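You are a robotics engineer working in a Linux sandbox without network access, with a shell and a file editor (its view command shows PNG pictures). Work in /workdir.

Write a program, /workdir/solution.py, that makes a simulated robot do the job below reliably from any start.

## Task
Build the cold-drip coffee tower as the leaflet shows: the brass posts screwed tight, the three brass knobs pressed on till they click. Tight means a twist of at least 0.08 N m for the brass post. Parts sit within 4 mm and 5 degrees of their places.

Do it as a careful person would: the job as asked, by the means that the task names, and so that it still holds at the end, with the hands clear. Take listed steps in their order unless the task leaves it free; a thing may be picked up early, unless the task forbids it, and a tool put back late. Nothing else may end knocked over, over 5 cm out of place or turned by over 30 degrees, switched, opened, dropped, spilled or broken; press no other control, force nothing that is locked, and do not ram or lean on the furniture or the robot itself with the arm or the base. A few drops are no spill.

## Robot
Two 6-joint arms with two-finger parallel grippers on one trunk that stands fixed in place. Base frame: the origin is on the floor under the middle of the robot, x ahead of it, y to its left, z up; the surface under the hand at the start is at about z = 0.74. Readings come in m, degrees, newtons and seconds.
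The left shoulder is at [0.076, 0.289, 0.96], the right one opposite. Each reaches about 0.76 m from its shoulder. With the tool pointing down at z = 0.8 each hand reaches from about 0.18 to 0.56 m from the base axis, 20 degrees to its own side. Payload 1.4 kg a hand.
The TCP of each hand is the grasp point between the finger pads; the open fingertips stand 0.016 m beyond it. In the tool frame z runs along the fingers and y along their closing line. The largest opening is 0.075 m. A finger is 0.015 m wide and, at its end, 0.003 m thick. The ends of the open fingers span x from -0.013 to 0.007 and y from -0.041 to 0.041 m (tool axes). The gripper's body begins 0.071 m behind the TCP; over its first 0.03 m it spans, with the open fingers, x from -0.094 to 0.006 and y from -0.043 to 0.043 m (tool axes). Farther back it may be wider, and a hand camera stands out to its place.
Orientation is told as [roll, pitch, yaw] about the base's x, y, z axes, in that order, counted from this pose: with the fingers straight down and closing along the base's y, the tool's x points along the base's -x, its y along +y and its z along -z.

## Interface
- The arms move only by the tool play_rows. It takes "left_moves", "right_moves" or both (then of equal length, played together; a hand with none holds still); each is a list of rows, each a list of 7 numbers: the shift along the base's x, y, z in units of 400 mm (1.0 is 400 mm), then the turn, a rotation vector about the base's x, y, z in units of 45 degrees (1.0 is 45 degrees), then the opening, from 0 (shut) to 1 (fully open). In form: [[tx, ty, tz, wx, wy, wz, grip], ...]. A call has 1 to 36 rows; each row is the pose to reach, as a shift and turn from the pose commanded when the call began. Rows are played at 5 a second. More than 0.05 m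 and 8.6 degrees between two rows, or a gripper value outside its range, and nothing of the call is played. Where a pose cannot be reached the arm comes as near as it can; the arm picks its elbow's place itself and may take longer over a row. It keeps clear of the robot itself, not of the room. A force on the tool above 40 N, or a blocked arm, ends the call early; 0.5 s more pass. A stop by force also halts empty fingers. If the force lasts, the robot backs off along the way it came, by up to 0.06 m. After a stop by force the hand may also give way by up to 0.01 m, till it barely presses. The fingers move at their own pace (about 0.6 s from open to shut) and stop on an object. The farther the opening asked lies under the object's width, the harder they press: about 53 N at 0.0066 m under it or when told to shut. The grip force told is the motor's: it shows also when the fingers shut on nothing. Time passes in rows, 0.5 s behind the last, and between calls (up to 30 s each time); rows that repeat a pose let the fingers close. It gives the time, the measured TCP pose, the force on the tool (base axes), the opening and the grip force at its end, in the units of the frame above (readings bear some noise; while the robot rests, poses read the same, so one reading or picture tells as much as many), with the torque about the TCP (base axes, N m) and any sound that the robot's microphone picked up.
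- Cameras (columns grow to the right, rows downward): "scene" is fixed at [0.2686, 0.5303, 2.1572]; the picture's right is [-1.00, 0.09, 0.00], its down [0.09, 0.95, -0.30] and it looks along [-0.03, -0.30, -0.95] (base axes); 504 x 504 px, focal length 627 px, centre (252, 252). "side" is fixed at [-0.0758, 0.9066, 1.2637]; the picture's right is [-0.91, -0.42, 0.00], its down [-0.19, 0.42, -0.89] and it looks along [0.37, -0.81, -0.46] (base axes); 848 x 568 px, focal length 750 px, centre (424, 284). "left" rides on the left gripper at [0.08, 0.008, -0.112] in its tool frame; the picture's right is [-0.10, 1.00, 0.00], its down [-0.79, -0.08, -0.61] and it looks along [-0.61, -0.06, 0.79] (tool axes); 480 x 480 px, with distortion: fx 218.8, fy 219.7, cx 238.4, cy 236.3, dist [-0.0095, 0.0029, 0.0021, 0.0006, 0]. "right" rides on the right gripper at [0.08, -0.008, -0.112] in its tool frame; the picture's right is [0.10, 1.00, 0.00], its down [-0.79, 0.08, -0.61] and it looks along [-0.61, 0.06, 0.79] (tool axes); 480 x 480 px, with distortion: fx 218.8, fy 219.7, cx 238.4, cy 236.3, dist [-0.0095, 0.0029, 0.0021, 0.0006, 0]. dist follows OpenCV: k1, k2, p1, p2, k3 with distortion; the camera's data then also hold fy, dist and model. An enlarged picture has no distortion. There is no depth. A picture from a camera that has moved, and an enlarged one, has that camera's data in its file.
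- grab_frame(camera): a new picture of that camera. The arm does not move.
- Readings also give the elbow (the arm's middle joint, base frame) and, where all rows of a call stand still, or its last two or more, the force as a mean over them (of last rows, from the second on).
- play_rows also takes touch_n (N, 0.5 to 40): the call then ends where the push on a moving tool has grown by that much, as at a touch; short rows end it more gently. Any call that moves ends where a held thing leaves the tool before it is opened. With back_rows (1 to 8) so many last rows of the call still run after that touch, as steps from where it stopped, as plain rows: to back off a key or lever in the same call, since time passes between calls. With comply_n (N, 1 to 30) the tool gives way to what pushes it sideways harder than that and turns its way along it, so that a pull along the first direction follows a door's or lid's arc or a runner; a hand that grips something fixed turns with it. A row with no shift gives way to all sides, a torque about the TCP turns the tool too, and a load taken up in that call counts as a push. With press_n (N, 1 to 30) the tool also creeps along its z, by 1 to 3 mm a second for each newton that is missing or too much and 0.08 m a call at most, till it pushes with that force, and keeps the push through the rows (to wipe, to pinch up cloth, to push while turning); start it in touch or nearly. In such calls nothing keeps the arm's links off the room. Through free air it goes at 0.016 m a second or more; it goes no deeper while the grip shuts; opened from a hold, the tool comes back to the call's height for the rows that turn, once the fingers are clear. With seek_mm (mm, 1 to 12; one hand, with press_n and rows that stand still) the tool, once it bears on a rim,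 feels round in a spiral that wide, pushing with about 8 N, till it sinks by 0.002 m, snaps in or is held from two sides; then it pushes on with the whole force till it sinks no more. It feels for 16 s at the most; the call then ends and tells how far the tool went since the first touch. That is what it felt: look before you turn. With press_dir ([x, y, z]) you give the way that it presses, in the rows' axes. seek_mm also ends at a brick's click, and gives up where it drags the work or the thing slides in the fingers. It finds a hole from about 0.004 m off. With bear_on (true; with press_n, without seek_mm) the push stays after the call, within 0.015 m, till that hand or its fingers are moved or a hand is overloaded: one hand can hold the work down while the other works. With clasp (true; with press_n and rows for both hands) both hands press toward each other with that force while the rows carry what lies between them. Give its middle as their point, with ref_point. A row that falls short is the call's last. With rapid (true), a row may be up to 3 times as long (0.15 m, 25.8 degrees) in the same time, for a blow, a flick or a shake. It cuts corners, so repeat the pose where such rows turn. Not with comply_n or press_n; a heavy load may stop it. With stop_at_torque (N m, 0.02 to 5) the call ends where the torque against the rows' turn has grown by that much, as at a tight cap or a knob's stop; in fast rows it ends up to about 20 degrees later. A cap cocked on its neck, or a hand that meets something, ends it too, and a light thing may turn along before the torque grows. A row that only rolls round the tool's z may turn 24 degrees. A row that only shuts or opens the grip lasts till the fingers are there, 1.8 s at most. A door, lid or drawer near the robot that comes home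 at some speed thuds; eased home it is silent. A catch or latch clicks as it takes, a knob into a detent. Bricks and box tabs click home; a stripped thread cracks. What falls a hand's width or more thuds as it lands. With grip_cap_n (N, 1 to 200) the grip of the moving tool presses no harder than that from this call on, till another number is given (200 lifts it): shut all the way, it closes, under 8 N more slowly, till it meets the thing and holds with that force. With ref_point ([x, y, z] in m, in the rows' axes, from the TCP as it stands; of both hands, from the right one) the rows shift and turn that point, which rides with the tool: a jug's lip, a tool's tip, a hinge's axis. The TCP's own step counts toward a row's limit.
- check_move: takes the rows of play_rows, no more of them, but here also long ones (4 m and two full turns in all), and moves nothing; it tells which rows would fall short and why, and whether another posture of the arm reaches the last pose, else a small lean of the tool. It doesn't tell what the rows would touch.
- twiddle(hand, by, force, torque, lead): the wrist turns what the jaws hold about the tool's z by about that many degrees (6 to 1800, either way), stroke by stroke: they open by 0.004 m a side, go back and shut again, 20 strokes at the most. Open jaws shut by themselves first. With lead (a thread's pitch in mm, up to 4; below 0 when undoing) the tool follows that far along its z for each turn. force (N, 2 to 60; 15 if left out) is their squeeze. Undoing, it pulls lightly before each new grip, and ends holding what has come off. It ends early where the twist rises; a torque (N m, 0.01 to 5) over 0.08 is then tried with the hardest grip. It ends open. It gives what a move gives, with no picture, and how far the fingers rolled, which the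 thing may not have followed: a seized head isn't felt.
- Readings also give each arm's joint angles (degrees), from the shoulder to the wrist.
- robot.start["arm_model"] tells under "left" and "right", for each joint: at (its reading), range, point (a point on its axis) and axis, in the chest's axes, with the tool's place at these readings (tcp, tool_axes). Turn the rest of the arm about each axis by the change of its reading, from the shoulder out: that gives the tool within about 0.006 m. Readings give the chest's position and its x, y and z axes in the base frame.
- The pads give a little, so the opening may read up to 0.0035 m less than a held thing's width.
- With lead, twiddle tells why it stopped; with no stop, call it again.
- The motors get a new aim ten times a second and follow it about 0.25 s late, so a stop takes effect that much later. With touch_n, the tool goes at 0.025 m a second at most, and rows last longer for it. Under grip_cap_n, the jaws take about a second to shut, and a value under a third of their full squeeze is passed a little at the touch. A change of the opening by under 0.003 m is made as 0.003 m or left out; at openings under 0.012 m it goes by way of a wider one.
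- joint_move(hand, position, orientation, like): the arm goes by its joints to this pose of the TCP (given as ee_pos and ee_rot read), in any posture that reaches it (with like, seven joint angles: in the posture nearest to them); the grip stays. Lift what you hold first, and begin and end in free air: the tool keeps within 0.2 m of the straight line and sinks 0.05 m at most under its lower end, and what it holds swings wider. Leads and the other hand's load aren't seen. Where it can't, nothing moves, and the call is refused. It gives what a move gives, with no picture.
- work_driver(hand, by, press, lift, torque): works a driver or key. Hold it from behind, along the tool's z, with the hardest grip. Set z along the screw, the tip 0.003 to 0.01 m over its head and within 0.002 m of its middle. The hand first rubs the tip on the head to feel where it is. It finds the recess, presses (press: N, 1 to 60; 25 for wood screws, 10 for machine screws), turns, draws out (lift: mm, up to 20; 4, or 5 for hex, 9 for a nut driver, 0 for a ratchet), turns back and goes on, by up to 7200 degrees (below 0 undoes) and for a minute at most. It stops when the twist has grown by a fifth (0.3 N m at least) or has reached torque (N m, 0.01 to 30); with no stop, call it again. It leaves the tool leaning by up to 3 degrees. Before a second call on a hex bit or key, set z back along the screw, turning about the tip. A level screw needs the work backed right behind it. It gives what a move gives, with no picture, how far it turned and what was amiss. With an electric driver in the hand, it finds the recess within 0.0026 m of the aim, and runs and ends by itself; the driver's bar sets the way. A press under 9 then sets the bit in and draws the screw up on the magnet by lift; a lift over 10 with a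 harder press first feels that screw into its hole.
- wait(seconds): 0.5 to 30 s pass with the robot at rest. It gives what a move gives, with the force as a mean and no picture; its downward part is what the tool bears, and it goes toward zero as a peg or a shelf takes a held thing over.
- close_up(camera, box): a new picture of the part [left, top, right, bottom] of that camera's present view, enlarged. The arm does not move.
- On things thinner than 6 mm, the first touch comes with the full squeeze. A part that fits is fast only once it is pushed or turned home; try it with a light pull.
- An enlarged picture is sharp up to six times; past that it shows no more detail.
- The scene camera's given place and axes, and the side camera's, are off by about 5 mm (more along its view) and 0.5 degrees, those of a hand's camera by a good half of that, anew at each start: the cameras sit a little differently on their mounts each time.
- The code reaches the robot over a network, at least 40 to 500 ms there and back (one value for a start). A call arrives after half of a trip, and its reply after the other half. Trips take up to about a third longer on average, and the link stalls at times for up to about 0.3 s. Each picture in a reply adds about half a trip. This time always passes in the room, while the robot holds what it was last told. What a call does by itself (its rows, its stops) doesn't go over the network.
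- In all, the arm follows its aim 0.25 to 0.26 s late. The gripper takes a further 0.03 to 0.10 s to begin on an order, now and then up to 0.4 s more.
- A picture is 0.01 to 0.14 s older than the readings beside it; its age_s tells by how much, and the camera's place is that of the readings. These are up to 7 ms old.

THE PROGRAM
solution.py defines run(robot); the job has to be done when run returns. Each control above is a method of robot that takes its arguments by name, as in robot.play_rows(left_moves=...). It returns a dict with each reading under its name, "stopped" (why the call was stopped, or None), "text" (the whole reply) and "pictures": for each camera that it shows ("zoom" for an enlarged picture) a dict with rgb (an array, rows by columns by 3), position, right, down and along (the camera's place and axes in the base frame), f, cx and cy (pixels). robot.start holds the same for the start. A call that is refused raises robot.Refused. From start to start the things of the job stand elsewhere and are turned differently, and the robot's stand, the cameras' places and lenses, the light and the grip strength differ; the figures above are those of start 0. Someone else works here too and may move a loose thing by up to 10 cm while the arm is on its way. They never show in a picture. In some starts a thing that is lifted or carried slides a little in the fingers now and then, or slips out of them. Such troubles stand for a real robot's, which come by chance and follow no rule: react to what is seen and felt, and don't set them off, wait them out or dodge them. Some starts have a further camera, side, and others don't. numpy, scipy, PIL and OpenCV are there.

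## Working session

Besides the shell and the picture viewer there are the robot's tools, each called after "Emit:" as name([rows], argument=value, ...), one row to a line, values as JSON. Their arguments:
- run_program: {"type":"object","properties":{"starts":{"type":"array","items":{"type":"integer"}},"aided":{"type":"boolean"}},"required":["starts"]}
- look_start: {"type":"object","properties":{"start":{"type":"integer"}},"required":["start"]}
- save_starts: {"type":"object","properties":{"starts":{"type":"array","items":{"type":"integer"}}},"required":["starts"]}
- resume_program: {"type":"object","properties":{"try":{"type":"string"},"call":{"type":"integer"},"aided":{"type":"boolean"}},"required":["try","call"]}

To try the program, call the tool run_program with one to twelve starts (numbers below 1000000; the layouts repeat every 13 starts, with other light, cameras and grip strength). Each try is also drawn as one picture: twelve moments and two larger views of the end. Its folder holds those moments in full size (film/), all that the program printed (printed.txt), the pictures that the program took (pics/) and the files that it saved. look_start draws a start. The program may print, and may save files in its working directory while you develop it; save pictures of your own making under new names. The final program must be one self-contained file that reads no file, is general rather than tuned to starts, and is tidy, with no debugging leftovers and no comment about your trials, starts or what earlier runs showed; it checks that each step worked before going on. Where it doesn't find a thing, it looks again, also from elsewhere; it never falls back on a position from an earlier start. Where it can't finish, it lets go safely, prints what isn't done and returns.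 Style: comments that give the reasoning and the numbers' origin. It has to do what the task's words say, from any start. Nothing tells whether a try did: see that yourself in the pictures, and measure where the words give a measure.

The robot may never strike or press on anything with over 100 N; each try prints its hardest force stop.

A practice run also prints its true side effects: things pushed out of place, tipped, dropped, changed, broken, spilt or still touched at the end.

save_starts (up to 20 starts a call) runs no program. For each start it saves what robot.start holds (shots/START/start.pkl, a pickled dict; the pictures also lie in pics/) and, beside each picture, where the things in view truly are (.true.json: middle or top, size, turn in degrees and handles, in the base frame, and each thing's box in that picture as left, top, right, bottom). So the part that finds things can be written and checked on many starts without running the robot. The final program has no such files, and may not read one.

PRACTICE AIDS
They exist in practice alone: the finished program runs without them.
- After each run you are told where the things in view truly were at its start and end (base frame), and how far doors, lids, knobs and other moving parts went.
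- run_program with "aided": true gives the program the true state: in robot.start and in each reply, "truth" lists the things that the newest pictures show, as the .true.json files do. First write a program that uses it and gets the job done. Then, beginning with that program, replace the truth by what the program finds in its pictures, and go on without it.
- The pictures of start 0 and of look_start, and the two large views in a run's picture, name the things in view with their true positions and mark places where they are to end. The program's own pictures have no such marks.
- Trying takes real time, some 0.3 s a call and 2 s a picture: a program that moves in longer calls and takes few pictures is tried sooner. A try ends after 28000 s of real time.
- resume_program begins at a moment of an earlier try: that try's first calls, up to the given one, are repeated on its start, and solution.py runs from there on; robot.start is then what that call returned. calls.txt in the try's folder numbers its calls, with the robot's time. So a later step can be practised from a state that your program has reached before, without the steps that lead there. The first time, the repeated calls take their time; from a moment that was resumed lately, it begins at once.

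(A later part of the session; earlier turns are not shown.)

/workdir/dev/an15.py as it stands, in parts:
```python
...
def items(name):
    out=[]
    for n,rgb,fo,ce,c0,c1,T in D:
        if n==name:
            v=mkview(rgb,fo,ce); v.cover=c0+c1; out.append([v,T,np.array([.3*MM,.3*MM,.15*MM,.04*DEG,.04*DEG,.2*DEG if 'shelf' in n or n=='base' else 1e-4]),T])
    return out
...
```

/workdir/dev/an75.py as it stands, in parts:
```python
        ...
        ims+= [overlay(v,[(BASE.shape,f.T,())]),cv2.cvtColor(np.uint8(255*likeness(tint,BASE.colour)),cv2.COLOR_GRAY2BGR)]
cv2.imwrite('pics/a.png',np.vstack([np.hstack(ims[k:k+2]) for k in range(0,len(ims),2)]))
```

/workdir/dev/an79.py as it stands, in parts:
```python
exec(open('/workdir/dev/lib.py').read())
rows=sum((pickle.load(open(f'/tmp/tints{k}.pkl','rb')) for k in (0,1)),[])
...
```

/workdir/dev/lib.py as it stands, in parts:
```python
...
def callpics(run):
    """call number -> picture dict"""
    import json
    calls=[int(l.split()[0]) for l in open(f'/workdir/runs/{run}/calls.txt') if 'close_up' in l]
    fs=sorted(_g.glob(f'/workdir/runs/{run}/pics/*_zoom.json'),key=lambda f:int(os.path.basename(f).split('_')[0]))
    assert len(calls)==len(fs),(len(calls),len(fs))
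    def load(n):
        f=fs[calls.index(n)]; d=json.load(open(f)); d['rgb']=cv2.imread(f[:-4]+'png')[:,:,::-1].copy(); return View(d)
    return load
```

Emit:
run_program(starts=[127,128,129,130,131,132,133,134,135,136,137,139])

```text
start 127: the program ran to its end; ended at 1569 s after 1087 calls; force stops 0; side effects: none; picture: runs/031_start127/film.png
truly, at the start (base frame, m): tower base middle [0.489, 0.122, 0.754], turned -5.0 degrees; black post middle [0.446, 0.414, 0.799], turned -95.0 degrees; black post middle [0.441, 0.362, 0.799], turned -95.0 degrees; black post middle [0.436, 0.311, 0.799], turned -95.0 degrees; dark shelf middle [0.673, 0.218, 0.745], turned -153.0 degrees; pale shelf middle [0.659, 0.444, 0.745], turned 66.0 degrees; glass carafe middle [0.657, -0.07, 0.774], turned -90.0 degrees; grounds cup middle [0.613, 0.07, 0.764], turned 175.0 degrees; drip screen middle [0.463, -0.091, 0.75], turned 166.0 degrees; blue water tank middle [0.464, -0.283, 0.779], turned -40.0 degrees; tank lid middle [0.562, -0.137, 0.755], turned 156.0 degrees; brass post middle [0.502, 0.409, 0.81], turned -95.0 degrees; brass knob middle [0.554, -0.244, 0.75], turned 20.0 degrees; brass post middle [0.497, 0.357, 0.81], turned -95.0 degrees; brass knob middle [0.468, -0.2, 0.75], turned -42.0 degrees; brass post middle [0.492, 0.305, 0.81], turned -95.0 degrees
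truly, at the end (base frame, m): tower base middle [0.489, 0.123, 0.754], turned -6.0 degrees; black post middle [0.537, 0.072, 0.903], turned -120.0 degrees; black post middle [0.433, 0.083, 0.903], turned -142.0 degrees; black post middle [0.494, 0.167, 0.903], turned -111.0 degrees; dark shelf middle [0.5, 0.099, 0.853], turned -126.0 degrees; pale shelf middle [0.489, 0.122, 0.935], turned -6.0 degrees; glass carafe middle [0.486, 0.108, 0.792], turned 16.0 degrees; grounds cup middle [0.489, 0.107, 0.864], turned 140.0 degrees; drip screen middle [0.49, 0.107, 0.887], turned -169.0 degrees; blue water tank middle [0.488, 0.107, 0.961], turned 1.0 degrees; tank lid middle [0.489, 0.107, 1.008], turned 169.0 degrees; brass post middle [0.433, 0.083, 0.814], turned -142.0 degrees; brass knob middle [0.433, 0.083, 0.95], turned 113.0 degrees; brass post middle [0.494, 0.167, 0.814], turned -113.0 degrees; brass knob middle [0.494, 0.167, 0.95], turned -8.0 degrees; brass post middle [0.537, 0.073, 0.814], turned -112.0 degrees
The tower is built.

start 128: the program ran to its end; ended at 1339 s after 944 calls; force stops 0; side effects: none; picture: runs/031_start128/film.png
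truly, at the start (base frame, m): tower base middle [0.446, 0.15, 0.754], turned -95.0 degrees; black post middle [0.34, 0.398, 0.799], turned -91.0 degrees; black post middle [0.339, 0.346, 0.799], turned -91.0 degrees; black post middle [0.339, 0.294, 0.799], turned -91.0 degrees; dark shelf middle [0.564, 0.339, 0.745], turned -63.0 degrees; pale shelf middle [0.532, 0.567, 0.745], turned 27.0 degrees; glass carafe middle [0.401, 0.024, 0.774], turned -180.0 degrees; grounds cup middle [0.595, 0.01, 0.764], turned -18.0 degrees; drip screen middle [0.592, -0.086, 0.75], turned 34.0 degrees; blue water tank middle [0.544, -0.212, 0.779], turned -109.0 degrees; tank lid middle [0.431, -0.228, 0.755], turned 178.0 degrees; brass post middle [0.396, 0.397, 0.81], turned -91.0 degrees; brass knob middle [0.324, -0.033, 0.75], turned 71.0 degrees; brass post middle [0.395, 0.345, 0.81], turned -91.0 degrees; brass knob middle [0.335, 0.07, 0.75], turned -30.0 degrees; brass post middle [0.395, 0.293, 0.81], turned -91.0 degrees
truly, at the end (base frame, m): tower base middle [0.445, 0.151, 0.754], turned -94.0 degrees; black post middle [0.396, 0.101, 0.903], turned -135.0 degrees; black post middle [0.403, 0.205, 0.903], turned -114.0 degrees; black post middle [0.49, 0.147, 0.903], turned -93.0 degrees; dark shelf middle [0.444, 0.15, 0.853], turned -94.0 degrees; pale shelf middle [0.445, 0.15, 0.935], turned -94.0 degrees; glass carafe middle [0.429, 0.152, 0.793], turned -122.0 degrees; grounds cup middle [0.43, 0.151, 0.864], turned -2.0 degrees; drip screen middle [0.43, 0.151, 0.887], turned 60.0 degrees; blue water tank middle [0.431, 0.152, 0.961], turned -74.0 degrees; tank lid middle [0.431, 0.152, 1.008], turned -155.0 degrees; brass post middle [0.397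, 0.102, 0.814], turned -121.0 degrees; brass knob middle [0.49, 0.147, 0.95], turned 107.0 degrees; brass post middle [0.403, 0.205, 0.814], turned -114.0 degrees; brass knob middle [0.396, 0.101, 0.95], turned -34.0 degrees; brass post middle [0.49, 0.148, 0.814], turned -115.0 degrees
The tower is built.

start 129: the program ran to its end; ended at 1411 s after 1054 calls; force stops 0; side effects: none; picture: runs/031_start129/film.png
truly, at the start (base frame, m): tower base middle [0.44, -0.093, 0.754], turned -166.0 degrees; black post middle [0.316, 0.195, 0.799], turned -94.0 degrees; black post middle [0.312, 0.143, 0.799], turned -94.0 degrees; black post middle [0.309, 0.091, 0.799], turned -94.0 degrees; dark shelf middle [0.481, 0.1, 0.745], turned 99.0 degrees; pale shelf middle [0.51, 0.264, 0.745], turned -171.0 degrees; glass carafe middle [0.421, -0.239, 0.774], turned 151.0 degrees; grounds cup middle [0.542, -0.253, 0.764], turned -80.0 degrees; drip screen middle [0.565, -0.471, 0.75], turned -125.0 degrees; blue water tank middle [0.334, -0.465, 0.779], turned 105.0 degrees; tank lid middle [0.37, -0.34, 0.755], turned 52.0 degrees; brass post middle [0.372, 0.191, 0.81], turned -94.0 degrees; brass knob middle [0.588, -0.11, 0.75], turned -157.0 degrees; brass post middle [0.368, 0.139, 0.81], turned -94.0 degrees; brass knob middle [0.521, -0.326, 0.75], turned 110.0 degrees; brass post middle [0.365, 0.087, 0.81], turned -94.0 degrees
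truly, at the end (base frame, m): tower base middle [0.439, -0.093, 0.754], turned -167.0 degrees; black post middle [0.378, -0.062, 0.903], turned -121.0 degrees; black post middle [0.45, -0.137, 0.903], turned -151.0 degrees; black post middle [0.48, -0.037, 0.903], turned -121.0 degrees; dark shelf middle [0.422, -0.074, 0.853], turned 73.0 degrees; pale shelf middle [0.44, -0.093, 0.935], turned -166.0 degrees; glass carafe middle [0.435, -0.078, 0.793], turned 122.0 degrees; grounds cup middle [0.438, -0.078, 0.864], turned -56.0 degrees; drip screen middle [0.439, -0.077, 0.887], turned -91.0 degrees; blue water tank middle [0.436, -0.078, 0.961], turned 179.0 degrees; tank lid middle [0.437, -0.078, 1.008], turned 107.0 degrees; brass post middle [0.378, -0.061, 0.814], turned -140.0 degrees; brass knob middle [0.378, -0.062, 0.95], turned -165.0 degrees; brass post middle [0.45, -0.137, 0.814], turned -142.0 degrees; brass knob middle [0.48, -0.037, 0.95], turned 142.0 degrees; brass post middle [0.479, -0.037, 0.814], turned -121.0 degrees
Setback: the lid is not where it was.
The tower is built.

start 130: the program ran to its end; ended at 1874 s after 1138 calls; force stops 0; side effects: none; picture: runs/031_start130/film.png
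truly, at the start (base frame, m): tower base middle [0.308, -0.094, 0.754], turned 64.0 degrees; black post middle [0.188, 0.302, 0.799], turned -92.0 degrees; black post middle [0.186, 0.25, 0.799], turned -92.0 degrees; black post middle [0.185, 0.198, 0.799], turned -92.0 degrees; dark shelf middle [0.37, 0.17, 0.745], turned -176.0 degrees; pale shelf middle [0.286, 0.441, 0.745], turned 53.0 degrees; glass carafe middle [0.236, -0.331, 0.774], turned 2.0 degrees; grounds cup middle [0.45, -0.286, 0.764], turned -176.0 degrees; drip screen middle [0.197, 0.055, 0.75], turned 93.0 degrees; blue water tank middle [0.406, -0.392, 0.779], turned -61.0 degrees; tank lid middle [0.333, -0.257, 0.755], turned -114.0 degrees; brass post middle [0.244, 0.301, 0.81], turned -92.0 degrees; brass knob middle [0.33, 0.051, 0.75], turned 123.0 degrees; brass post middle [0.242, 0.249, 0.81], turned -92.0 degrees; brass knob middle [0.187, -0.199, 0.75], turned -114.0 degrees; brass post middle [0.241, 0.197, 0.81], turned -92.0 degrees
truly, at the end (base frame, m): tower base middle [0.306, -0.095, 0.754], turned 64.0 degrees; black post middle [0.265, -0.075, 0.903], turned 91.0 degrees; black post middle [0.369, -0.068, 0.903], turned 101.0 degrees; black post middle [0.324, -0.161, 0.903], turned -148.0 degrees; dark shelf middle [0.32, -0.116, 0.853], turned -176.0 degrees; pale shelf middle [0.331, -0.093, 0.935], turned -56.0 degrees; glass carafe middle [0.32, -0.102, 0.792], turned 30.0 degrees; grounds cup middle [0.318, -0.101, 0.864], turned -163.0 degrees; drip screen middle [0.318, -0.101, 0.887], turned 28.0 degrees; blue water tank middle [0.318, -0.102, 0.961], turned -7.0 degrees; tank lid middle [0.318, -0.102, 1.008], turned -100.0 degrees; brass post middle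 [0.265, -0.075, 0.814], turned -117.0 degrees; brass knob middle [0.369, -0.068, 0.95], turned 126.0 degrees; brass post middle [0.324, -0.161, 0.814], turned -177.0 degrees; brass knob middle [0.265, -0.075, 0.95], turned -70.0 degrees; brass post middle [0.369, -0.067, 0.814], turned -155.0 degrees
Setback: the right hand has lost what it held.
The tower is built.

start 131: the program ran to its end; ended at 1682 s after 1040 calls; force stops 0; side effects: none; picture: runs/031_start131/film.png
truly, at the start (base frame, m): tower base middle [0.403, 0.066, 0.754], turned 22.0 degrees; black post middle [0.394, 0.329, 0.799], turned -96.0 degrees; black post middle [0.389, 0.277, 0.799], turned -96.0 degrees; black post middle [0.384, 0.225, 0.799], turned -96.0 degrees; dark shelf middle [0.614, 0.216, 0.745], turned -69.0 degrees; pale shelf middle [0.636, 0.39, 0.745], turned -84.0 degrees; glass carafe middle [0.646, -0.049, 0.774], turned 85.0 degrees; grounds cup middle [0.553, -0.002, 0.764], turned -71.0 degrees; drip screen middle [0.486, -0.355, 0.75], turned 105.0 degrees; blue water tank middle [0.478, -0.152, 0.779], turned -49.0 degrees; tank lid middle [0.551, -0.264, 0.755], turned 121.0 degrees; brass post middle [0.45, 0.323, 0.81], turned -96.0 degrees; brass knob middle [0.658, -0.201, 0.75], turned 4.0 degrees; brass post middle [0.445, 0.272, 0.81], turned -96.0 degrees; brass knob middle [0.577, -0.073, 0.75], turned 61.0 degrees; brass post middle [0.44, 0.22, 0.81], turned -96.0 degrees
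truly, at the end (base frame, m): tower base middle [0.403, 0.066, 0.754], turned 22.0 degrees; black post middle [0.468, 0.044, 0.903], turned -105.0 degrees; black post middle [0.386, 0.108, 0.903], turned -144.0 degrees; black post middle [0.371, 0.005, 0.903], turned -113.0 degrees; dark shelf middle [0.422, 0.05, 0.853], turned -98.0 degrees; pale shelf middle [0.423, 0.049, 0.935], turned -99.0 degrees; glass carafe middle [0.407, 0.053, 0.793], turned 75.0 degrees; grounds cup middle [0.408, 0.052, 0.864], turned -50.0 degrees; drip screen middle [0.409, 0.053, 0.887], turned 157.0 degrees; blue water tank middle [0.408, 0.052, 0.961], turned -28.0 degrees; tank lid middle [0.407, 0.052, 1.008], turned 163.0 degrees; brass post middle [0.468, 0.044, 0.814], turned -104.0 degrees; brass knob middle [0.371, 0.005, 0.95], turned 35.0 degrees; brass post middle [0.386, 0.108, 0.814], turned -115.0 degrees; brass knob middle [0.468, 0.044, 0.95], turned 110.0 degrees; brass post middle [0.371, 0.005, 0.814], turned -135.0 degrees
Setback: the pale shelf is not where it was.
The tower is built.

start 132: the program ran to its end; ended at 1445 s after 1050 calls; force stops 0; side effects: none; picture: runs/031_start132/film.png
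truly, at the start (base frame, m): tower base middle [0.434, -0.037, 0.754], turned 67.0 degrees; black post middle [0.346, 0.254, 0.799], turned -115.0 degrees; black post middle [0.324, 0.207, 0.799], turned -115.0 degrees; black post middle [0.302, 0.16, 0.799], turned -115.0 degrees; dark shelf middle [0.549, 0.176, 0.745], turned 171.0 degrees; pale shelf middle [0.534, 0.347, 0.745], turned 148.0 degrees; glass carafe middle [0.34, -0.352, 0.774], turned 107.0 degrees; grounds cup middle [0.477, -0.201, 0.764], turned -159.0 degrees; drip screen middle [0.344, -0.197, 0.75], turned 87.0 degrees; blue water tank middle [0.574, -0.249, 0.779], turned -180.0 degrees; tank lid middle [0.512, -0.378, 0.755], turned 84.0 degrees; brass post middle [0.397, 0.23, 0.81], turned -115.0 degrees; brass knob middle [0.582, -0.065, 0.75], turned -3.0 degrees; brass post middle [0.375, 0.183, 0.81], turned -115.0 degrees; brass knob middle [0.294, -0.086, 0.75], turned 71.0 degrees; brass post middle [0.352, 0.136, 0.81], turned -115.0 degrees
truly, at the end (base frame, m): tower base middle [0.433, -0.034, 0.754], turned 66.0 degrees; black post middle [0.392, -0.016, 0.903], turned -139.0 degrees; black post middle [0.454, -0.1, 0.903], turned -150.0 degrees; black post middle [0.495, -0.005, 0.903], turned -139.0 degrees; dark shelf middle [0.448, -0.055, 0.853], turned -174.0 degrees; pale shelf middle [0.433, -0.035, 0.935], turned 66.0 degrees; glass carafe middle [0.446, -0.041, 0.792], turned 113.0 degrees; grounds cup middle [0.446, -0.041, 0.864], turned -132.0 degrees; drip screen middle [0.447, -0.04, 0.887], turned 103.0 degrees; blue water tank middle [0.447, -0.04, 0.961], turned -144.0 degrees; tank lid middle [0.447, -0.04, 1.008], turned 129.0 degrees; brass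 post middle [0.392, -0.016, 0.814], turned -140.0 degrees; brass knob middle [0.392, -0.016, 0.95], turned -19.0 degrees; brass post middle [0.453, -0.1, 0.814], turned -140.0 degrees; brass knob middle [0.495, -0.005, 0.95], turned 109.0 degrees; brass post middle [0.495, -0.005, 0.814], turned -120.0 degrees
Setback: the fingers do not get round the brass post.
The tower is built.

start 133: the program ran to its end; ended at 2237 s after 1442 calls; force stops 0; side effects: none; picture: runs/031_start133/film.png
truly, at the start (base frame, m): tower base middle [0.494, 0.058, 0.754], turned -94.0 degrees; black post middle [0.421, 0.315, 0.799], turned -100.0 degrees; black post middle [0.413, 0.263, 0.799], turned -100.0 degrees; black post middle [0.404, 0.212, 0.799], turned -100.0 degrees; dark shelf middle [0.637, 0.236, 0.745], turned -80.0 degrees; pale shelf middle [0.62, 0.447, 0.745], turned -157.0 degrees; glass carafe middle [0.627, 0.011, 0.774], turned -62.0 degrees; grounds cup middle [0.486, -0.317, 0.764], turned 130.0 degrees; drip screen middle [0.624, -0.161, 0.75], turned 112.0 degrees; blue water tank middle [0.47, -0.182, 0.779], turned 97.0 degrees; tank lid middle [0.37, -0.273, 0.755], turned -81.0 degrees; brass post middle [0.477, 0.305, 0.81], turned -100.0 degrees; brass knob middle [0.498, -0.082, 0.75], turned -56.0 degrees; brass post middle [0.468, 0.254, 0.81], turned -100.0 degrees; brass knob middle [0.355, -0.024, 0.75], turned -52.0 degrees; brass post middle [0.459, 0.203, 0.81], turned -100.0 degrees
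truly, at the end (base frame, m): tower base middle [0.492, 0.058, 0.754], turned -96.0 degrees; black post middle [0.441, 0.012, 0.903], turned -126.0 degrees; black post middle [0.453, 0.115, 0.903], turned -116.0 degrees; black post middle [0.536, 0.053, 0.903], turned -125.0 degrees; dark shelf middle [0.491, 0.058, 0.853], turned -96.0 degrees; pale shelf middle [0.468, 0.048, 0.935], turned 143.0 degrees; glass carafe middle [0.476, 0.061, 0.792], turned -108.0 degrees; grounds cup middle [0.476, 0.06, 0.864], turned -173.0 degrees; drip screen middle [0.477, 0.06, 0.887], turned 115.0 degrees; blue water tank middle [0.478, 0.06, 0.961], turned -146.0 degrees; tank lid middle [0.478, 0.06, 1.008], turned -47.0 degrees; brass post middle [0.441, 0.012, 0.814], turned -136.0 degrees; brass knob middle [0.441, 0.012, 0.95], turned -13.0 degrees; brass post middle [0.453, 0.115, 0.814], turned -127.0 degrees; brass knob middle [0.536, 0.053, 0.95], turned -49.0 degrees; brass post middle [0.536, 0.053, 0.814], turned -117.0 degrees
Setback: the right hand has lost what it held.
Setback: the fingers do not get round the knob.
Setback: the left hand has lost what it held.
Setback: the left hand has lost what it held.
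The tower is built.

start 134: the program ran to its end; ended at 1455 s after 965 calls; force stops 0; side effects: none; picture: runs/031_start134/film.png
truly, at the start (base frame, m): tower base middle [0.41, -0.037, 0.754], turned 9.0 degrees; black post middle [0.385, 0.211, 0.799], turned -113.0 degrees; black post middle [0.365, 0.163, 0.799], turned -113.0 degrees; black post middle [0.345, 0.115, 0.799], turned -113.0 degrees; dark shelf middle [0.605, 0.134, 0.745], turned -74.0 degrees; pale shelf middle [0.598, 0.325, 0.745], turned 95.0 degrees; glass carafe middle [0.579, -0.439, 0.774], turned 22.0 degrees; grounds cup middle [0.484, -0.19, 0.764], turned -79.0 degrees; drip screen middle [0.612, -0.166, 0.75], turned 146.0 degrees; blue water tank middle [0.544, -0.289, 0.779], turned -135.0 degrees; tank lid middle [0.425, -0.291, 0.755], turned -19.0 degrees; brass post middle [0.437, 0.189, 0.81], turned -113.0 degrees; brass knob middle [0.586, -0.027, 0.75], turned 61.0 degrees; brass post middle [0.417, 0.141, 0.81], turned -113.0 degrees; brass knob middle [0.452, -0.436, 0.75], turned 18.0 degrees; brass post middle [0.397, 0.093, 0.81], turned -113.0 degrees
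truly, at the end (base frame, m): tower base middle [0.41, -0.037, 0.754], turned 8.0 degrees; black post middle [0.365, -0.089, 0.903], turned -153.0 degrees; black post middle [0.404, 0.007, 0.903], turned -125.0 degrees; black post middle [0.468, -0.075, 0.903], turned -135.0 degrees; dark shelf middle [0.425, -0.058, 0.853], turned -112.0 degrees; pale shelf middle [0.41, -0.038, 0.935], turned 8.0 degrees; glass carafe middle [0.411, -0.053, 0.793], turned 81.0 degrees; grounds cup middle [0.413, -0.052, 0.864], turned -61.0 degrees; drip screen middle [0.414, -0.052, 0.887], turned 163.0 degrees; blue water tank middle [0.411, -0.052, 0.961], turned -107.0 degrees; tank lid middle [0.412, -0.052, 1.008], turned 8.0 degrees; brass post middle [0.365, -0.089, 0.814], turned -144.0 degrees; brass knob middle [0.365, -0.089, 0.95], turned 28.0 degrees; brass post middle [0.404, 0.007, 0.814], turned -134.0 degrees; brass knob middle [0.404, 0.007, 0.95], turned 75.0 degrees; brass post middle [0.468, -0.075, 0.814], turned -147.0 degrees
The tower is built.

start 135: the program ran to its end; ended at 1301 s after 914 calls; force stops 0; side effects: none; picture: runs/031_start135/film.png
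truly, at the start (base frame, m): tower base middle [0.407, -0.062, 0.754], turned 131.0 degrees; black post middle [0.394, 0.203, 0.799], turned -91.0 degrees; black post middle [0.393, 0.151, 0.799], turned -91.0 degrees; black post middle [0.391, 0.099, 0.799], turned -91.0 degrees; dark shelf middle [0.604, 0.008, 0.745], turned -111.0 degrees; pale shelf middle [0.578, 0.255, 0.745], turned -108.0 degrees; glass carafe middle [0.633, -0.234, 0.774], turned 36.0 degrees; grounds cup middle [0.485, -0.261, 0.764], turned 24.0 degrees; drip screen middle [0.429, -0.345, 0.75], turned 75.0 degrees; blue water tank middle [0.622, -0.457, 0.779], turned 84.0 degrees; tank lid middle [0.452, -0.472, 0.755], turned -16.0 degrees; brass post middle [0.45, 0.201, 0.81], turned -91.0 degrees; brass knob middle [0.37, -0.303, 0.75], turned 108.0 degrees; brass post middle [0.449, 0.149, 0.81], turned -91.0 degrees; brass knob middle [0.607, -0.309, 0.75], turned 61.0 degrees; brass post middle [0.447, 0.097, 0.81], turned -91.0 degrees
truly, at the end (base frame, m): tower base middle [0.407, -0.062, 0.754], turned 130.0 degrees; black post middle [0.372, -0.091, 0.903], turned -131.0 degrees; black post middle [0.407, 0.007, 0.903], turned -102.0 degrees; black post middle [0.474, -0.072, 0.903], turned -82.0 degrees; dark shelf middle [0.431, -0.058, 0.853], turned -110.0 degrees; pale shelf middle [0.431, -0.057, 0.935], turned -110.0 degrees; glass carafe middle [0.417, -0.053, 0.792], turned 66.0 degrees; grounds cup middle [0.416, -0.052, 0.864], turned 54.0 degrees; drip screen middle [0.417, -0.053, 0.887], turned 115.0 degrees; blue water tank middle [0.417, -0.052, 0.961], turned 135.0 degrees; tank lid middle [0.417, -0.052, 1.008], turned 40.0 degrees; brass post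 middle [0.408, 0.007, 0.814], turned -123.0 degrees; brass knob middle [0.372, -0.091, 0.95], turned 139.0 degrees; brass post middle [0.372, -0.091, 0.814], turned -111.0 degrees; brass knob middle [0.407, 0.007, 0.95], turned 98.0 degrees; brass post middle [0.474, -0.073, 0.814], turned -133.0 degrees
The tower is built.

start 136: the program ran to its end; ended at 1637 s after 972 calls; force stops 0; side effects: none; picture: runs/031_start136/film.png
truly, at the start (base frame, m): tower base middle [0.375, -0.078, 0.754], turned 131.0 degrees; black post middle [0.267, 0.24, 0.799], turned -89.0 degrees; black post middle [0.268, 0.188, 0.799], turned -89.0 degrees; black post middle [0.27, 0.136, 0.799], turned -89.0 degrees; dark shelf middle [0.429, 0.194, 0.745], turned -84.0 degrees; pale shelf middle [0.479, 0.362, 0.745], turned 4.0 degrees; glass carafe middle [0.553, -0.186, 0.774], turned -82.0 degrees; grounds cup middle [0.519, -0.29, 0.764], turned 40.0 degrees; drip screen middle [0.526, -0.008, 0.75], turned -154.0 degrees; blue water tank middle [0.457, -0.414, 0.779], turned -23.0 degrees; tank lid middle [0.325, -0.329, 0.755], turned -68.0 degrees; brass post middle [0.323, 0.241, 0.81], turned -89.0 degrees; brass knob middle [0.403, 0.071, 0.75], turned -85.0 degrees; brass post middle [0.324, 0.189, 0.81], turned -89.0 degrees; brass knob middle [0.435, -0.305, 0.75], turned -13.0 degrees; brass post middle [0.326, 0.137, 0.81], turned -89.0 degrees
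truly, at the end (base frame, m): tower base middle [0.373, -0.077, 0.754], turned 131.0 degrees; black post middle [0.339, -0.106, 0.903], turned -129.0 degrees; black post middle [0.374, -0.008, 0.903], turned -97.0 degrees; black post middle [0.442, -0.087, 0.903], turned -136.0 degrees; dark shelf middle [0.398, -0.073, 0.853], turned -109.0 degrees; pale shelf middle [0.399, -0.073, 0.935], turned -110.0 degrees; glass carafe middle [0.384, -0.068, 0.792], turned -61.0 degrees; grounds cup middle [0.385, -0.068, 0.864], turned 79.0 degrees; drip screen middle [0.386, -0.07, 0.887], turned -173.0 degrees; blue water tank middle [0.384, -0.066, 0.961], turned 27.0 degrees; tank lid middle [0.384, -0.067, 1.008], turned 13.0 degrees; brass post middle [0.339, -0.107, 0.814], turned -141.0 degrees; brass knob middle [0.339, -0.106, 0.95], turned -115.0 degrees; brass post middle [0.374, -0.009, 0.814], turned -69.0 degrees; brass knob middle [0.442, -0.087, 0.95], turned 18.0 degrees; brass post middle [0.441, -0.088, 0.814], turned -140.0 degrees
The tower is built.

start 137: the program ran to its end; ended at 1306 s after 940 calls; force stops 0; side effects: none; picture: runs/031_start137/film.png
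truly, at the start (base frame, m): tower base middle [0.378, -0.16, 0.754], turned 173.0 degrees; black post middle [0.295, 0.149, 0.799], turned -84.0 degrees; black post middle [0.3, 0.097, 0.799], turned -84.0 degrees; black post middle [0.305, 0.046, 0.799], turned -84.0 degrees; dark shelf middle [0.491, 0.043, 0.745], turned 89.0 degrees; pale shelf middle [0.507, 0.231, 0.745], turned 23.0 degrees; glass carafe middle [0.512, -0.108, 0.774], turned 89.0 degrees; grounds cup middle [0.274, -0.444, 0.764], turned 54.0 degrees; drip screen middle [0.474, -0.387, 0.75], turned -168.0 degrees; blue water tank middle [0.561, -0.212, 0.779], turned -157.0 degrees; tank lid middle [0.546, -0.477, 0.755], turned -11.0 degrees; brass post middle [0.35, 0.155, 0.81], turned -84.0 degrees; brass knob middle [0.351, -0.359, 0.75], turned 71.0 degrees; brass post middle [0.355, 0.103, 0.81], turned -84.0 degrees; brass knob middle [0.329, -0.007, 0.75], turned 136.0 degrees; brass post middle [0.36, 0.051, 0.81], turned -84.0 degrees
truly, at the end (base frame, m): tower base middle [0.377, -0.16, 0.754], turned 174.0 degrees; black post middle [0.33, -0.11, 0.903], turned -120.0 degrees; black post middle [0.372, -0.205, 0.903], turned -153.0 degrees; black post middle [0.433, -0.121, 0.903], turned -120.0 degrees; dark shelf middle [0.366, -0.137, 0.853], turned 54.0 degrees; pale shelf middle [0.392, -0.139, 0.935], turned -66.0 degrees; glass carafe middle [0.377, -0.146, 0.792], turned 40.0 degrees; grounds cup middle [0.378, -0.146, 0.864], turned 138.0 degrees; drip screen middle [0.378, -0.145, 0.887], turned -124.0 degrees; blue water tank middle [0.379, -0.145, 0.961], turned -153.0 degrees; tank lid middle [0.379, -0.145, 1.008], turned 33.0 degrees; brass post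 middle [0.33, -0.11, 0.814], turned -121.0 degrees; brass knob middle [0.433, -0.121, 0.95], turned 101.0 degrees; brass post middle [0.372, -0.205, 0.814], turned -129.0 degrees; brass knob middle [0.33, -0.11, 0.95], turned 130.0 degrees; brass post middle [0.433, -0.121, 0.814], turned -140.0 degrees
The tower is built.

start 139: the program ran to its end; ended at 1777 s after 1060 calls; force stops 0; side effects: none; picture: runs/031_start139/film.png
truly, at the start (base frame, m): tower base middle [0.537, -0.046, 0.754], turned -98.0 degrees; black post middle [0.401, 0.305, 0.799], turned -93.0 degrees; black post middle [0.398, 0.253, 0.799], turned -93.0 degrees; black post middle [0.396, 0.202, 0.799], turned -93.0 degrees; dark shelf middle [0.572, 0.171, 0.745], turned -91.0 degrees; pale shelf middle [0.566, 0.345, 0.745], turned -89.0 degrees; glass carafe middle [0.602, -0.221, 0.774], turned -48.0 degrees; grounds cup middle [0.417, -0.239, 0.764], turned -151.0 degrees; drip screen middle [0.401, -0.047, 0.75], turned -3.0 degrees; blue water tank middle [0.574, -0.31, 0.779], turned 8.0 degrees; tank lid middle [0.482, -0.399, 0.755], turned 36.0 degrees; brass post middle [0.456, 0.303, 0.81], turned -93.0 degrees; brass knob middle [0.648, -0.014, 0.75], turned 124.0 degrees; brass post middle [0.454, 0.251, 0.81], turned -93.0 degrees; brass knob middle [0.374, 0.011, 0.75], turned 115.0 degrees; brass post middle [0.452, 0.199, 0.81], turned -93.0 degrees
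truly, at the end (base frame, m): tower base middle [0.537, -0.046, 0.754], turned -98.0 degrees; black post middle [0.499, 0.012, 0.903], turned -133.0 degrees; black post middle [0.485, -0.091, 0.903], turned -122.0 degrees; black post middle [0.581, -0.052, 0.903], turned -129.0 degrees; dark shelf middle [0.536, -0.046, 0.853], turned -98.0 degrees; pale shelf middle [0.536, -0.046, 0.935], turned -98.0 degrees; glass carafe middle [0.521, -0.044, 0.792], turned 20.0 degrees; grounds cup middle [0.522, -0.043, 0.864], turned -109.0 degrees; drip screen middle [0.524, -0.043, 0.887], turned 28.0 degrees; blue water tank middle [0.521, -0.044, 0.961], turned 40.0 degrees; tank lid middle [0.52, -0.045, 1.008], turned 87.0 degrees; brass post middle [0.581, -0.052, 0.814], turned -129.0 degrees; brass knob middle [0.485, -0.091, 0.95], turned 135.0 degrees; brass post middle [0.485, -0.091, 0.814], turned -124.0 degrees; brass knob middle [0.581, -0.052, 0.95], turned 118.0 degrees; brass post middle [0.499, 0.012, 0.814], turned -126.0 degrees
The tower is built.
```

```bash
cd /workdir; ls runs/031_start133 | head -20; ls runs/031_start133/film | head -20; head -c 900 runs/031_start133/calls.txt; echo; grep -ci "snap\|click" runs/031*/calls.txt | tr '\n' ' '; grep -i "left the tool\|stopped\|thud" runs/031*/calls.txt | cut -c1-200 | head -30
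```

```text
calls.txt
film
film.png
pics
printed.txt
solution.py
00_0s.png
01_63s.png
02_124s.png
03_201s.png
04_351s.png
05_539s.png
06_744s.png
07_968s.png
08_1209s.png
09_1490s.png
10_1838s.png
11_2237s.png
1 2.0 s joint_move
2 3.5 s joint_move
3 3.8 s close_up
4 4.2 s close_up
5 4.5 s close_up
6 5.0 s close_up
7 5.3 s close_up
8 5.7 s close_up
9 6.1 s close_up
10 6.4 s close_up
11 20.8 s play_rows
12 22.2 s wait
13 22.4 s close_up
14 22.9 s close_up
15 27.7 s play_rows
16 29.1 s wait
17 29.3 s close_up
18 36.0 s play_rows
19 37.4 s wait
20 37.6 s close_up
21 42.3 s play_rows
22 43.7 s wait
23 43.9 s close_up
24 49.6 s play_rows
25 51.0 s wait
26 51.2 s close_up
27 56.0 s play_rows
28 57.3 s wait
29 57.6 s close_up
30 62.5 s play_rows
31 63.9 s wait
32 64.1 s close_up
33 71.8 s play_rows
34 73.2 s wait
35 73.4 s close_up
36 78.7 s play_rows
37 80.0 s wait
38 80.3 s close_up
39 87.6 s play_rows
40 92.3 s play_rows
41 96.7 s play_rows
42 98.0 s wait
43 98.3 s close_up
44 98.7 s close_up
45 103.1 s play_rows
46 104.4 s wait
47 104.7 s close_up
48 111.1 s play_rows
49 112.4 s wait
50 112.6 s cl
runs/031_start127/calls.txt:0 runs/031_start128/calls.txt:0 runs/031_start129/calls.txt:0 runs/031_start130/calls.txt:0 runs/031_start131/calls.txt:0 runs/031_start132/calls.txt:0 runs/031_start133/calls.txt:0 runs/031_start134/calls.txt:0 runs/031_start135/calls.txt:0 runs/031_start136/calls.txt:0 runs/031_start137/calls.txt:0 runs/031_start139/calls.txt:0 
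```

```bash
cd /workdir; python3 - <<'E'
import cv2,glob,numpy as np,os
ims=[]
for d in sorted(glob.glob('runs/031_start*')):
    f=cv2.imread(d+'/film.png')[600:1000,120:520]
    m=(f[...,0]>200)&(f[...,1]<80)&(f[...,2]>200); ys,xs=np.nonzero(m); cy,cx=np.median(ys)/400,np.median(xs)/400
    im=cv2.imread(sorted(glob.glob(d+'/film/*.png'))[-1]); h,w=im.shape[:2]; r=int(h*.14)
    y,x=int(np.clip(cy*h,r,h-r)),int(np.clip(cx*w,r,w-r))
    c=cv2.resize(im[y-r:y+r,x-r:x+r],(330,330),interpolation=cv2.INTER_CUBIC); cv2.putText(c,d[-3:],(4,18),0,.6,(0,0,255),2); ims.append(c)
cv2.imwrite('pics/a.png',np.vstack([np.hstack(ims[k:k+4]) for k in (0,4,8)])); print(im.shape)
E
```

```text
(400, 640, 3)
```

View /workdir/pics/a.png

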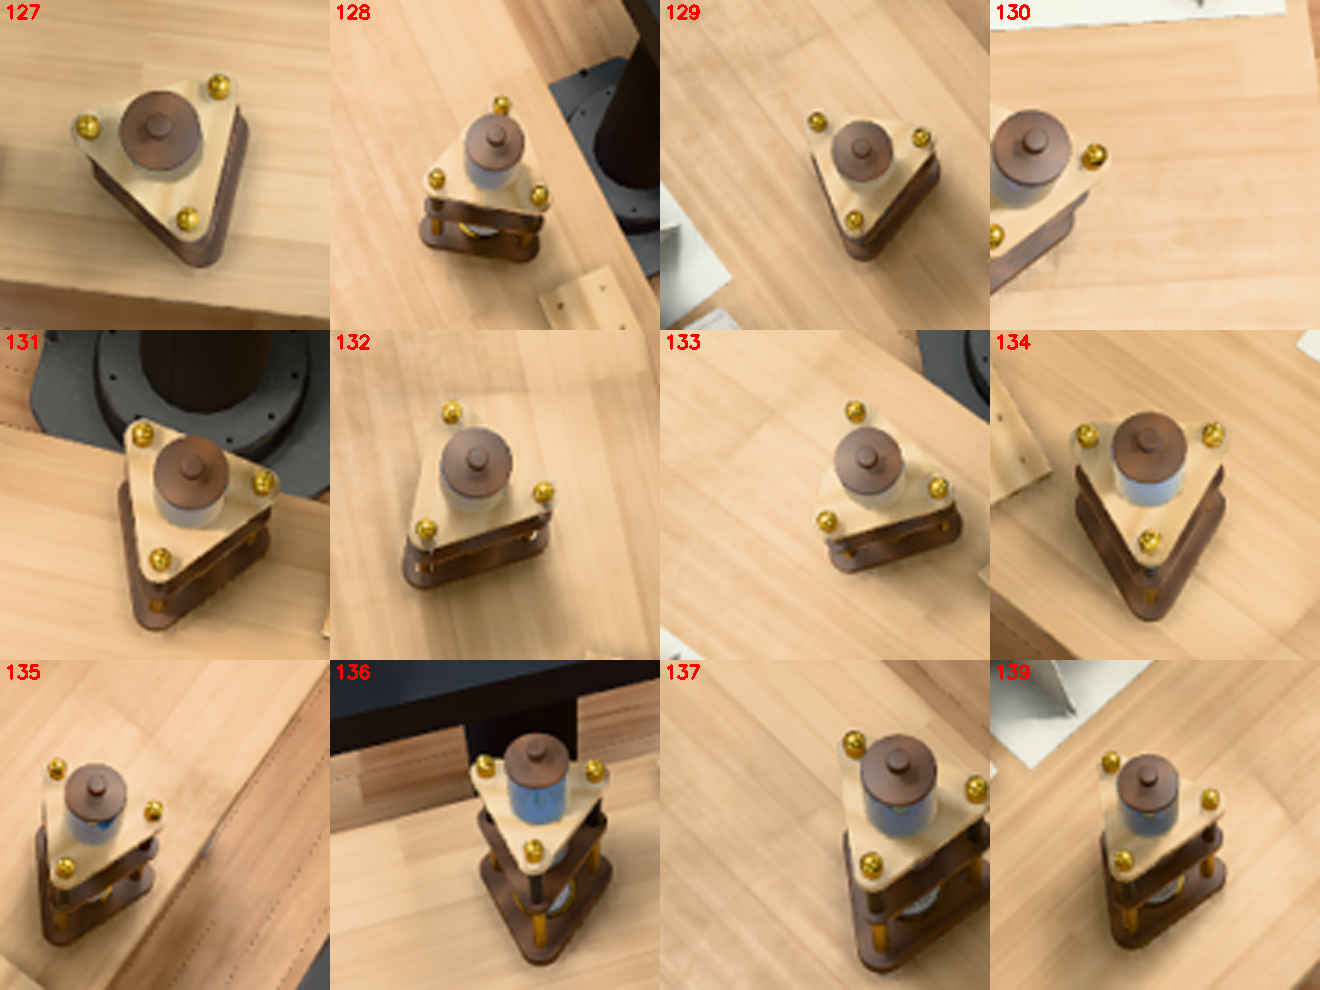

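```bash
cd /workdir; python3 - <<'E'
import glob,re,numpy as np
np.set_printoptions(precision=1,suppress=True,linewidth=200)
d={}
for f in sorted(glob.glob('runs/0[23][04-9]_start*/log.txt')):
    for l in open(f):
        m=re.search(r'INSPECT (\D+) (0\.\d+) \[(.*)\]',l)
        if m and float(m[2])>.35: d.setdefault(m[1],[]).append((np.hypot(*[float(x) for x in m[3].split()[:2]]),f[5:17]))
for k in ('carafe','cup','screen','tank','lid'):
    v=sorted(d[k])[::-1]; print(k,len(v),'med %.1f'%v[len(v)//2][0],[(round(float(a),1),b[9:]) for a,b in v[:7]])
E
for s in 116 121 126; do grep -B22 "INSPECT screen" runs/030_start$s/log.txt | grep "into\|land\|dip\|down\|INSPECT" | cut -c1-100; grep "INSPECT cup" runs/030_start$s/log.txt; done
```

```text
carafe 46 med 1.0 [(1.4, '91/'), (1.3, '59/'), (1.3, '86/'), (1.3, '72/'), (1.2, '69/'), (1.2, '74/'), (1.2, '114')]
cup 45 med 0.8 [(2.4, '114'), (1.6, '117'), (1.6, '73/'), (1.4, '87/'), (1.2, '56/'), (1.2, '53/'), (1.1, '122')]
screen 45 med 0.8 [(2.0, '81/'), (1.9, '113'), (1.9, '118'), (1.7, '76/'), (1.7, '74/'), (1.6, '120'), (1.5, '124')]
tank 42 med 0.8 [(2.1, '124'), (2.0, '69/'), (1.9, '119'), (1.8, '115'), (1.7, '87/'), (1.6, '61/'), (1.5, '70/')]
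lid 42 med 1.0 [(2.7, '87/'), (2.6, '69/'), (2.5, '114'), (2.1, '119'), (2.0, '100'), (1.8, '76/'), (1.7, '71/')]
[620 1072] INSPECT cup 0.53 [ 0.23 -0.19  0.47 -0.15  0.6   0.  ]
[643 1108]   into cup 0.43 [-0.74 -0.15  0.74 -0.22  2.36  0.  ]
[645 1112]   land [-0.98 -0.01 12.  ]
[646 1113]    dip [-2.56 -0.07  1.94]
[647 1114]    down 0.0 [ 0.53 -0.66  1.38] F [4.8 3.2 0.6] M [-0.05  0.06 -0.06] w 11.2 g 50
[652 1119] INSPECT screen 0.57 [ 1.26 -0.4   1.2   0.02  0.48 -0.  ]
[620 1072] INSPECT cup 0.53 [ 0.23 -0.19  0.47 -0.15  0.6   0.  ]
[598 1070] INSPECT cup 0.6 [-0.57  0.38  0.78 -0.57  0.23  0.  ]
[624 1109]   into cup 0.57 [-0.19  0.71  0.73 -0.11  0.42  0.  ]
[625 1113]   land [-0.25 -0.31 12.  ]
[626 1115]    dip [-1.86 -0.34  3.33]
[627 1116]    down 0.0 [ 1.18 -0.51  1.41] F [2.6 1.2 3.1] M [-0.03  0.05 -0.09] w 11.5 g 54
[632 1120] INSPECT screen 0.63 [ 0.51  0.9   1.48 -0.43  0.32  0.  ]
[598 1070] INSPECT cup 0.6 [-0.57  0.38  0.78 -0.57  0.23  0.  ]
[723 1134]   into cup 0.54 [-0.46  0.86  0.4  -0.44  0.2  -0.  ]
[726 1140]   land [-0.74  0.1  12.  ]
[727 1142]    dip [-1.59  0.09  3.9 ]
[728 1143]    down 0.0 [1.35 0.66 1.22] F [5.3 2.9 1.1] M [-0.08  0.03 -0.05] w 11.6 g 58
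[733 1147] INSPECT screen 0.62 [ 0.02  1.34  1.1  -0.42 -0.02 -0.  ]
[702 1100] INSPECT cup 0.55 [-0.92 -0.32  0.54 -0.17  0.12  0.  ]
```

```bash
cd /workdir; python3 - <<'E'
import glob,re,numpy as np
np.set_printoptions(precision=1,suppress=True,linewidth=200)
d={}
for f in sorted(glob.glob('runs/0[23][069]_start*/log.txt')):
    dip=down=None
    for l in open(f):
        if m:=re.search(r' dip \[(.*?)\]',l): dip=[float(x) for x in m[1].split()]; down=None
        if m:=re.search(r' down \S+ \[(.*?)\]',l): down=[float(x) for x in m[1].split()]
        m=re.search(r'INSPECT (\D+) (0\.\d+) \[(.*)\]',l)
        if m and dip: d.setdefault(m[1],[]).append(dip+(down or dip)+[down is not None]); dip=None
for k,v in d.items():
    v=np.array(v); print(f'{k:10}',len(v),'dip',v[:,:3].mean(0),v[:,:3].std(0),'end',v[:,3:6].mean(0),v[:,3:6].std(0),v[:,6].mean().round(2))
E
```

```text
brass post 106 dip [-1.1 -0.   5.4] [0.6 0.2 0.9] end [-0.7 -0.1  4.8] [1.1 0.5 0.5] 0.46
carafe     35 dip [-1.3  0.  -0.1] [0.5 0.3 0.4] end [-1.3  0.  -0.1] [0.5 0.3 0.4] 0.0
dark shelf 35 dip [-0.9 -0.  14.2] [0.5 0.3 1.5] end [ 0.1 -0.3 -0.2] [0.6 0.4 0.7] 1.0
cup        34 dip [-2.5  0.1  8.8] [0.4 0.2 1.6] end [-0.4  0.4  0.6] [0.7 0.6 0.6] 1.0
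screen     34 dip [-2.2  0.   3.3] [0.4 0.2 1.2] end [ 0.5 -0.   1.1] [0.9 0.6 0.5] 0.94
black post 102 dip [-0.7  0.   4.4] [0.7 0.3 1.3] end [ 0.3 -0.1  0.6] [0.8 0.7 0.5] 0.99
pale shelf 34 dip [-0.9  0.   8.5] [0.9 0.6 2.3] end [ 0.6 -0.2  0.9] [1.  0.9 0.7] 1.0
knob       99 dip [-0.1 -0.   1. ] [1.  0.5 0.7] end [-0.1 -0.   1. ] [1.  0.5 0.7] 0.0
tank       32 dip [-1.7 -0.   6.2] [0.5 0.5 1.5] end [ 0.2  0.4 -0.1] [0.7 0.9 0.4] 1.0
lid        32 dip [ 0.4 -0.1 -0.1] [0.5 0.6 0.7] end [ 0.4 -0.  -0.2] [0.5 0.6 0.6] 0.03
```

```bash
cd /workdir; for s in 132 133; do echo $s; awk '{printf "%s", ($4=="play_rows"?"p":$4=="wait"?"":$4=="close_up"?"c":$4=="joint_move"?"[J" $1 "]":$4=="check_move"?"v":"?")}' runs/031_start$s/calls.txt | grep -o ".\{0,28\}\[J[0-9]*\].\{0,12\}" ; done
```

```text
132
[J1][J2]ccccccccpccp
pppcpccvpccppppccpcvpppcpppp[J188]pp[J191]ppcc
ccpcvpppcpccvpccppppppccpppp[J359]pppppppccppp
ppppccpcvpppppcpccvpccppppcc[J1048]pp
133
[J1][J2]ccccccccpccp
ppppccpcvppcpppppcpppppcpppp[J460]pppppcpppppp
pccvpccppppppppccppcvpppppcp[J643][J644]ppcccc
ccppppppppppppccpcvppppppppp[J941]ppcvppppppcp
pppppppppppppccpppcvppppppcp[J1100][J1101]pppcc
ppppppppcpcvpppppppcvpppppcp[J1244][J1245]pppcc
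cccpccccccpccccccppcvppppppp[J1330]ppppcpcvpppp
pcvpppppppppcpccvpccppppppcc[J1440]pp
```

```bash
cd /workdir; cat > dev/shots.py <<'E'
exec(open('/workdir/dev/lib.py').read())
ims=[]
for a in sys.argv[2:]:
    run,ns=a.split(':'); pic=callpics(run); calls=[int(l.split()[0]) for l in open(f'runs/{run}/calls.txt') if 'close_up' in l]
    for n in ns.split(','):
        k=max(c for c in calls if c<=int(n)); im=cv2.resize(pic(k).rgb[:,:,::-1],(320,320)); cv2.putText(im,f'{run[9:]} {k}',(3,16),0,.55,(0,0,255),2); ims.append(im)
c=int(sys.argv[1]); ims+=[0*ims[0]]*(-len(ims)%c)
cv2.imwrite('pics/a.png',np.vstack([np.hstack(ims[k:k+c]) for k in range(0,len(ims),c)]))
E
sed -n 176,198p runs/031_start132/calls.txt | awk '{printf "%s:%s:%s ",$1,$2,substr($4,1,2)}'; python3 dev/shots.py 4 031_start132:173,183,195,204 031_start133:635,642,925,940,945,1099,1238,1243
```

```text
176:262.9:wa 177:263.0:cl 178:263.2:ch 179:264.0:pl 180:264.8:pl 181:266.6:pl 182:267.8:wa 183:267.8:cl 184:268.8:pl 185:269.6:pl 186:270.4:pl 187:271.2:pl 188:272.0:jo 189:273.0:pl 190:273.8:pl 191:274.6:jo 192:276.9:pl 193:282.3:pl 194:283.5:wa 195:283.6:cl 196:283.7:cl 197:289.9:pl 198:291.1:wa 
```

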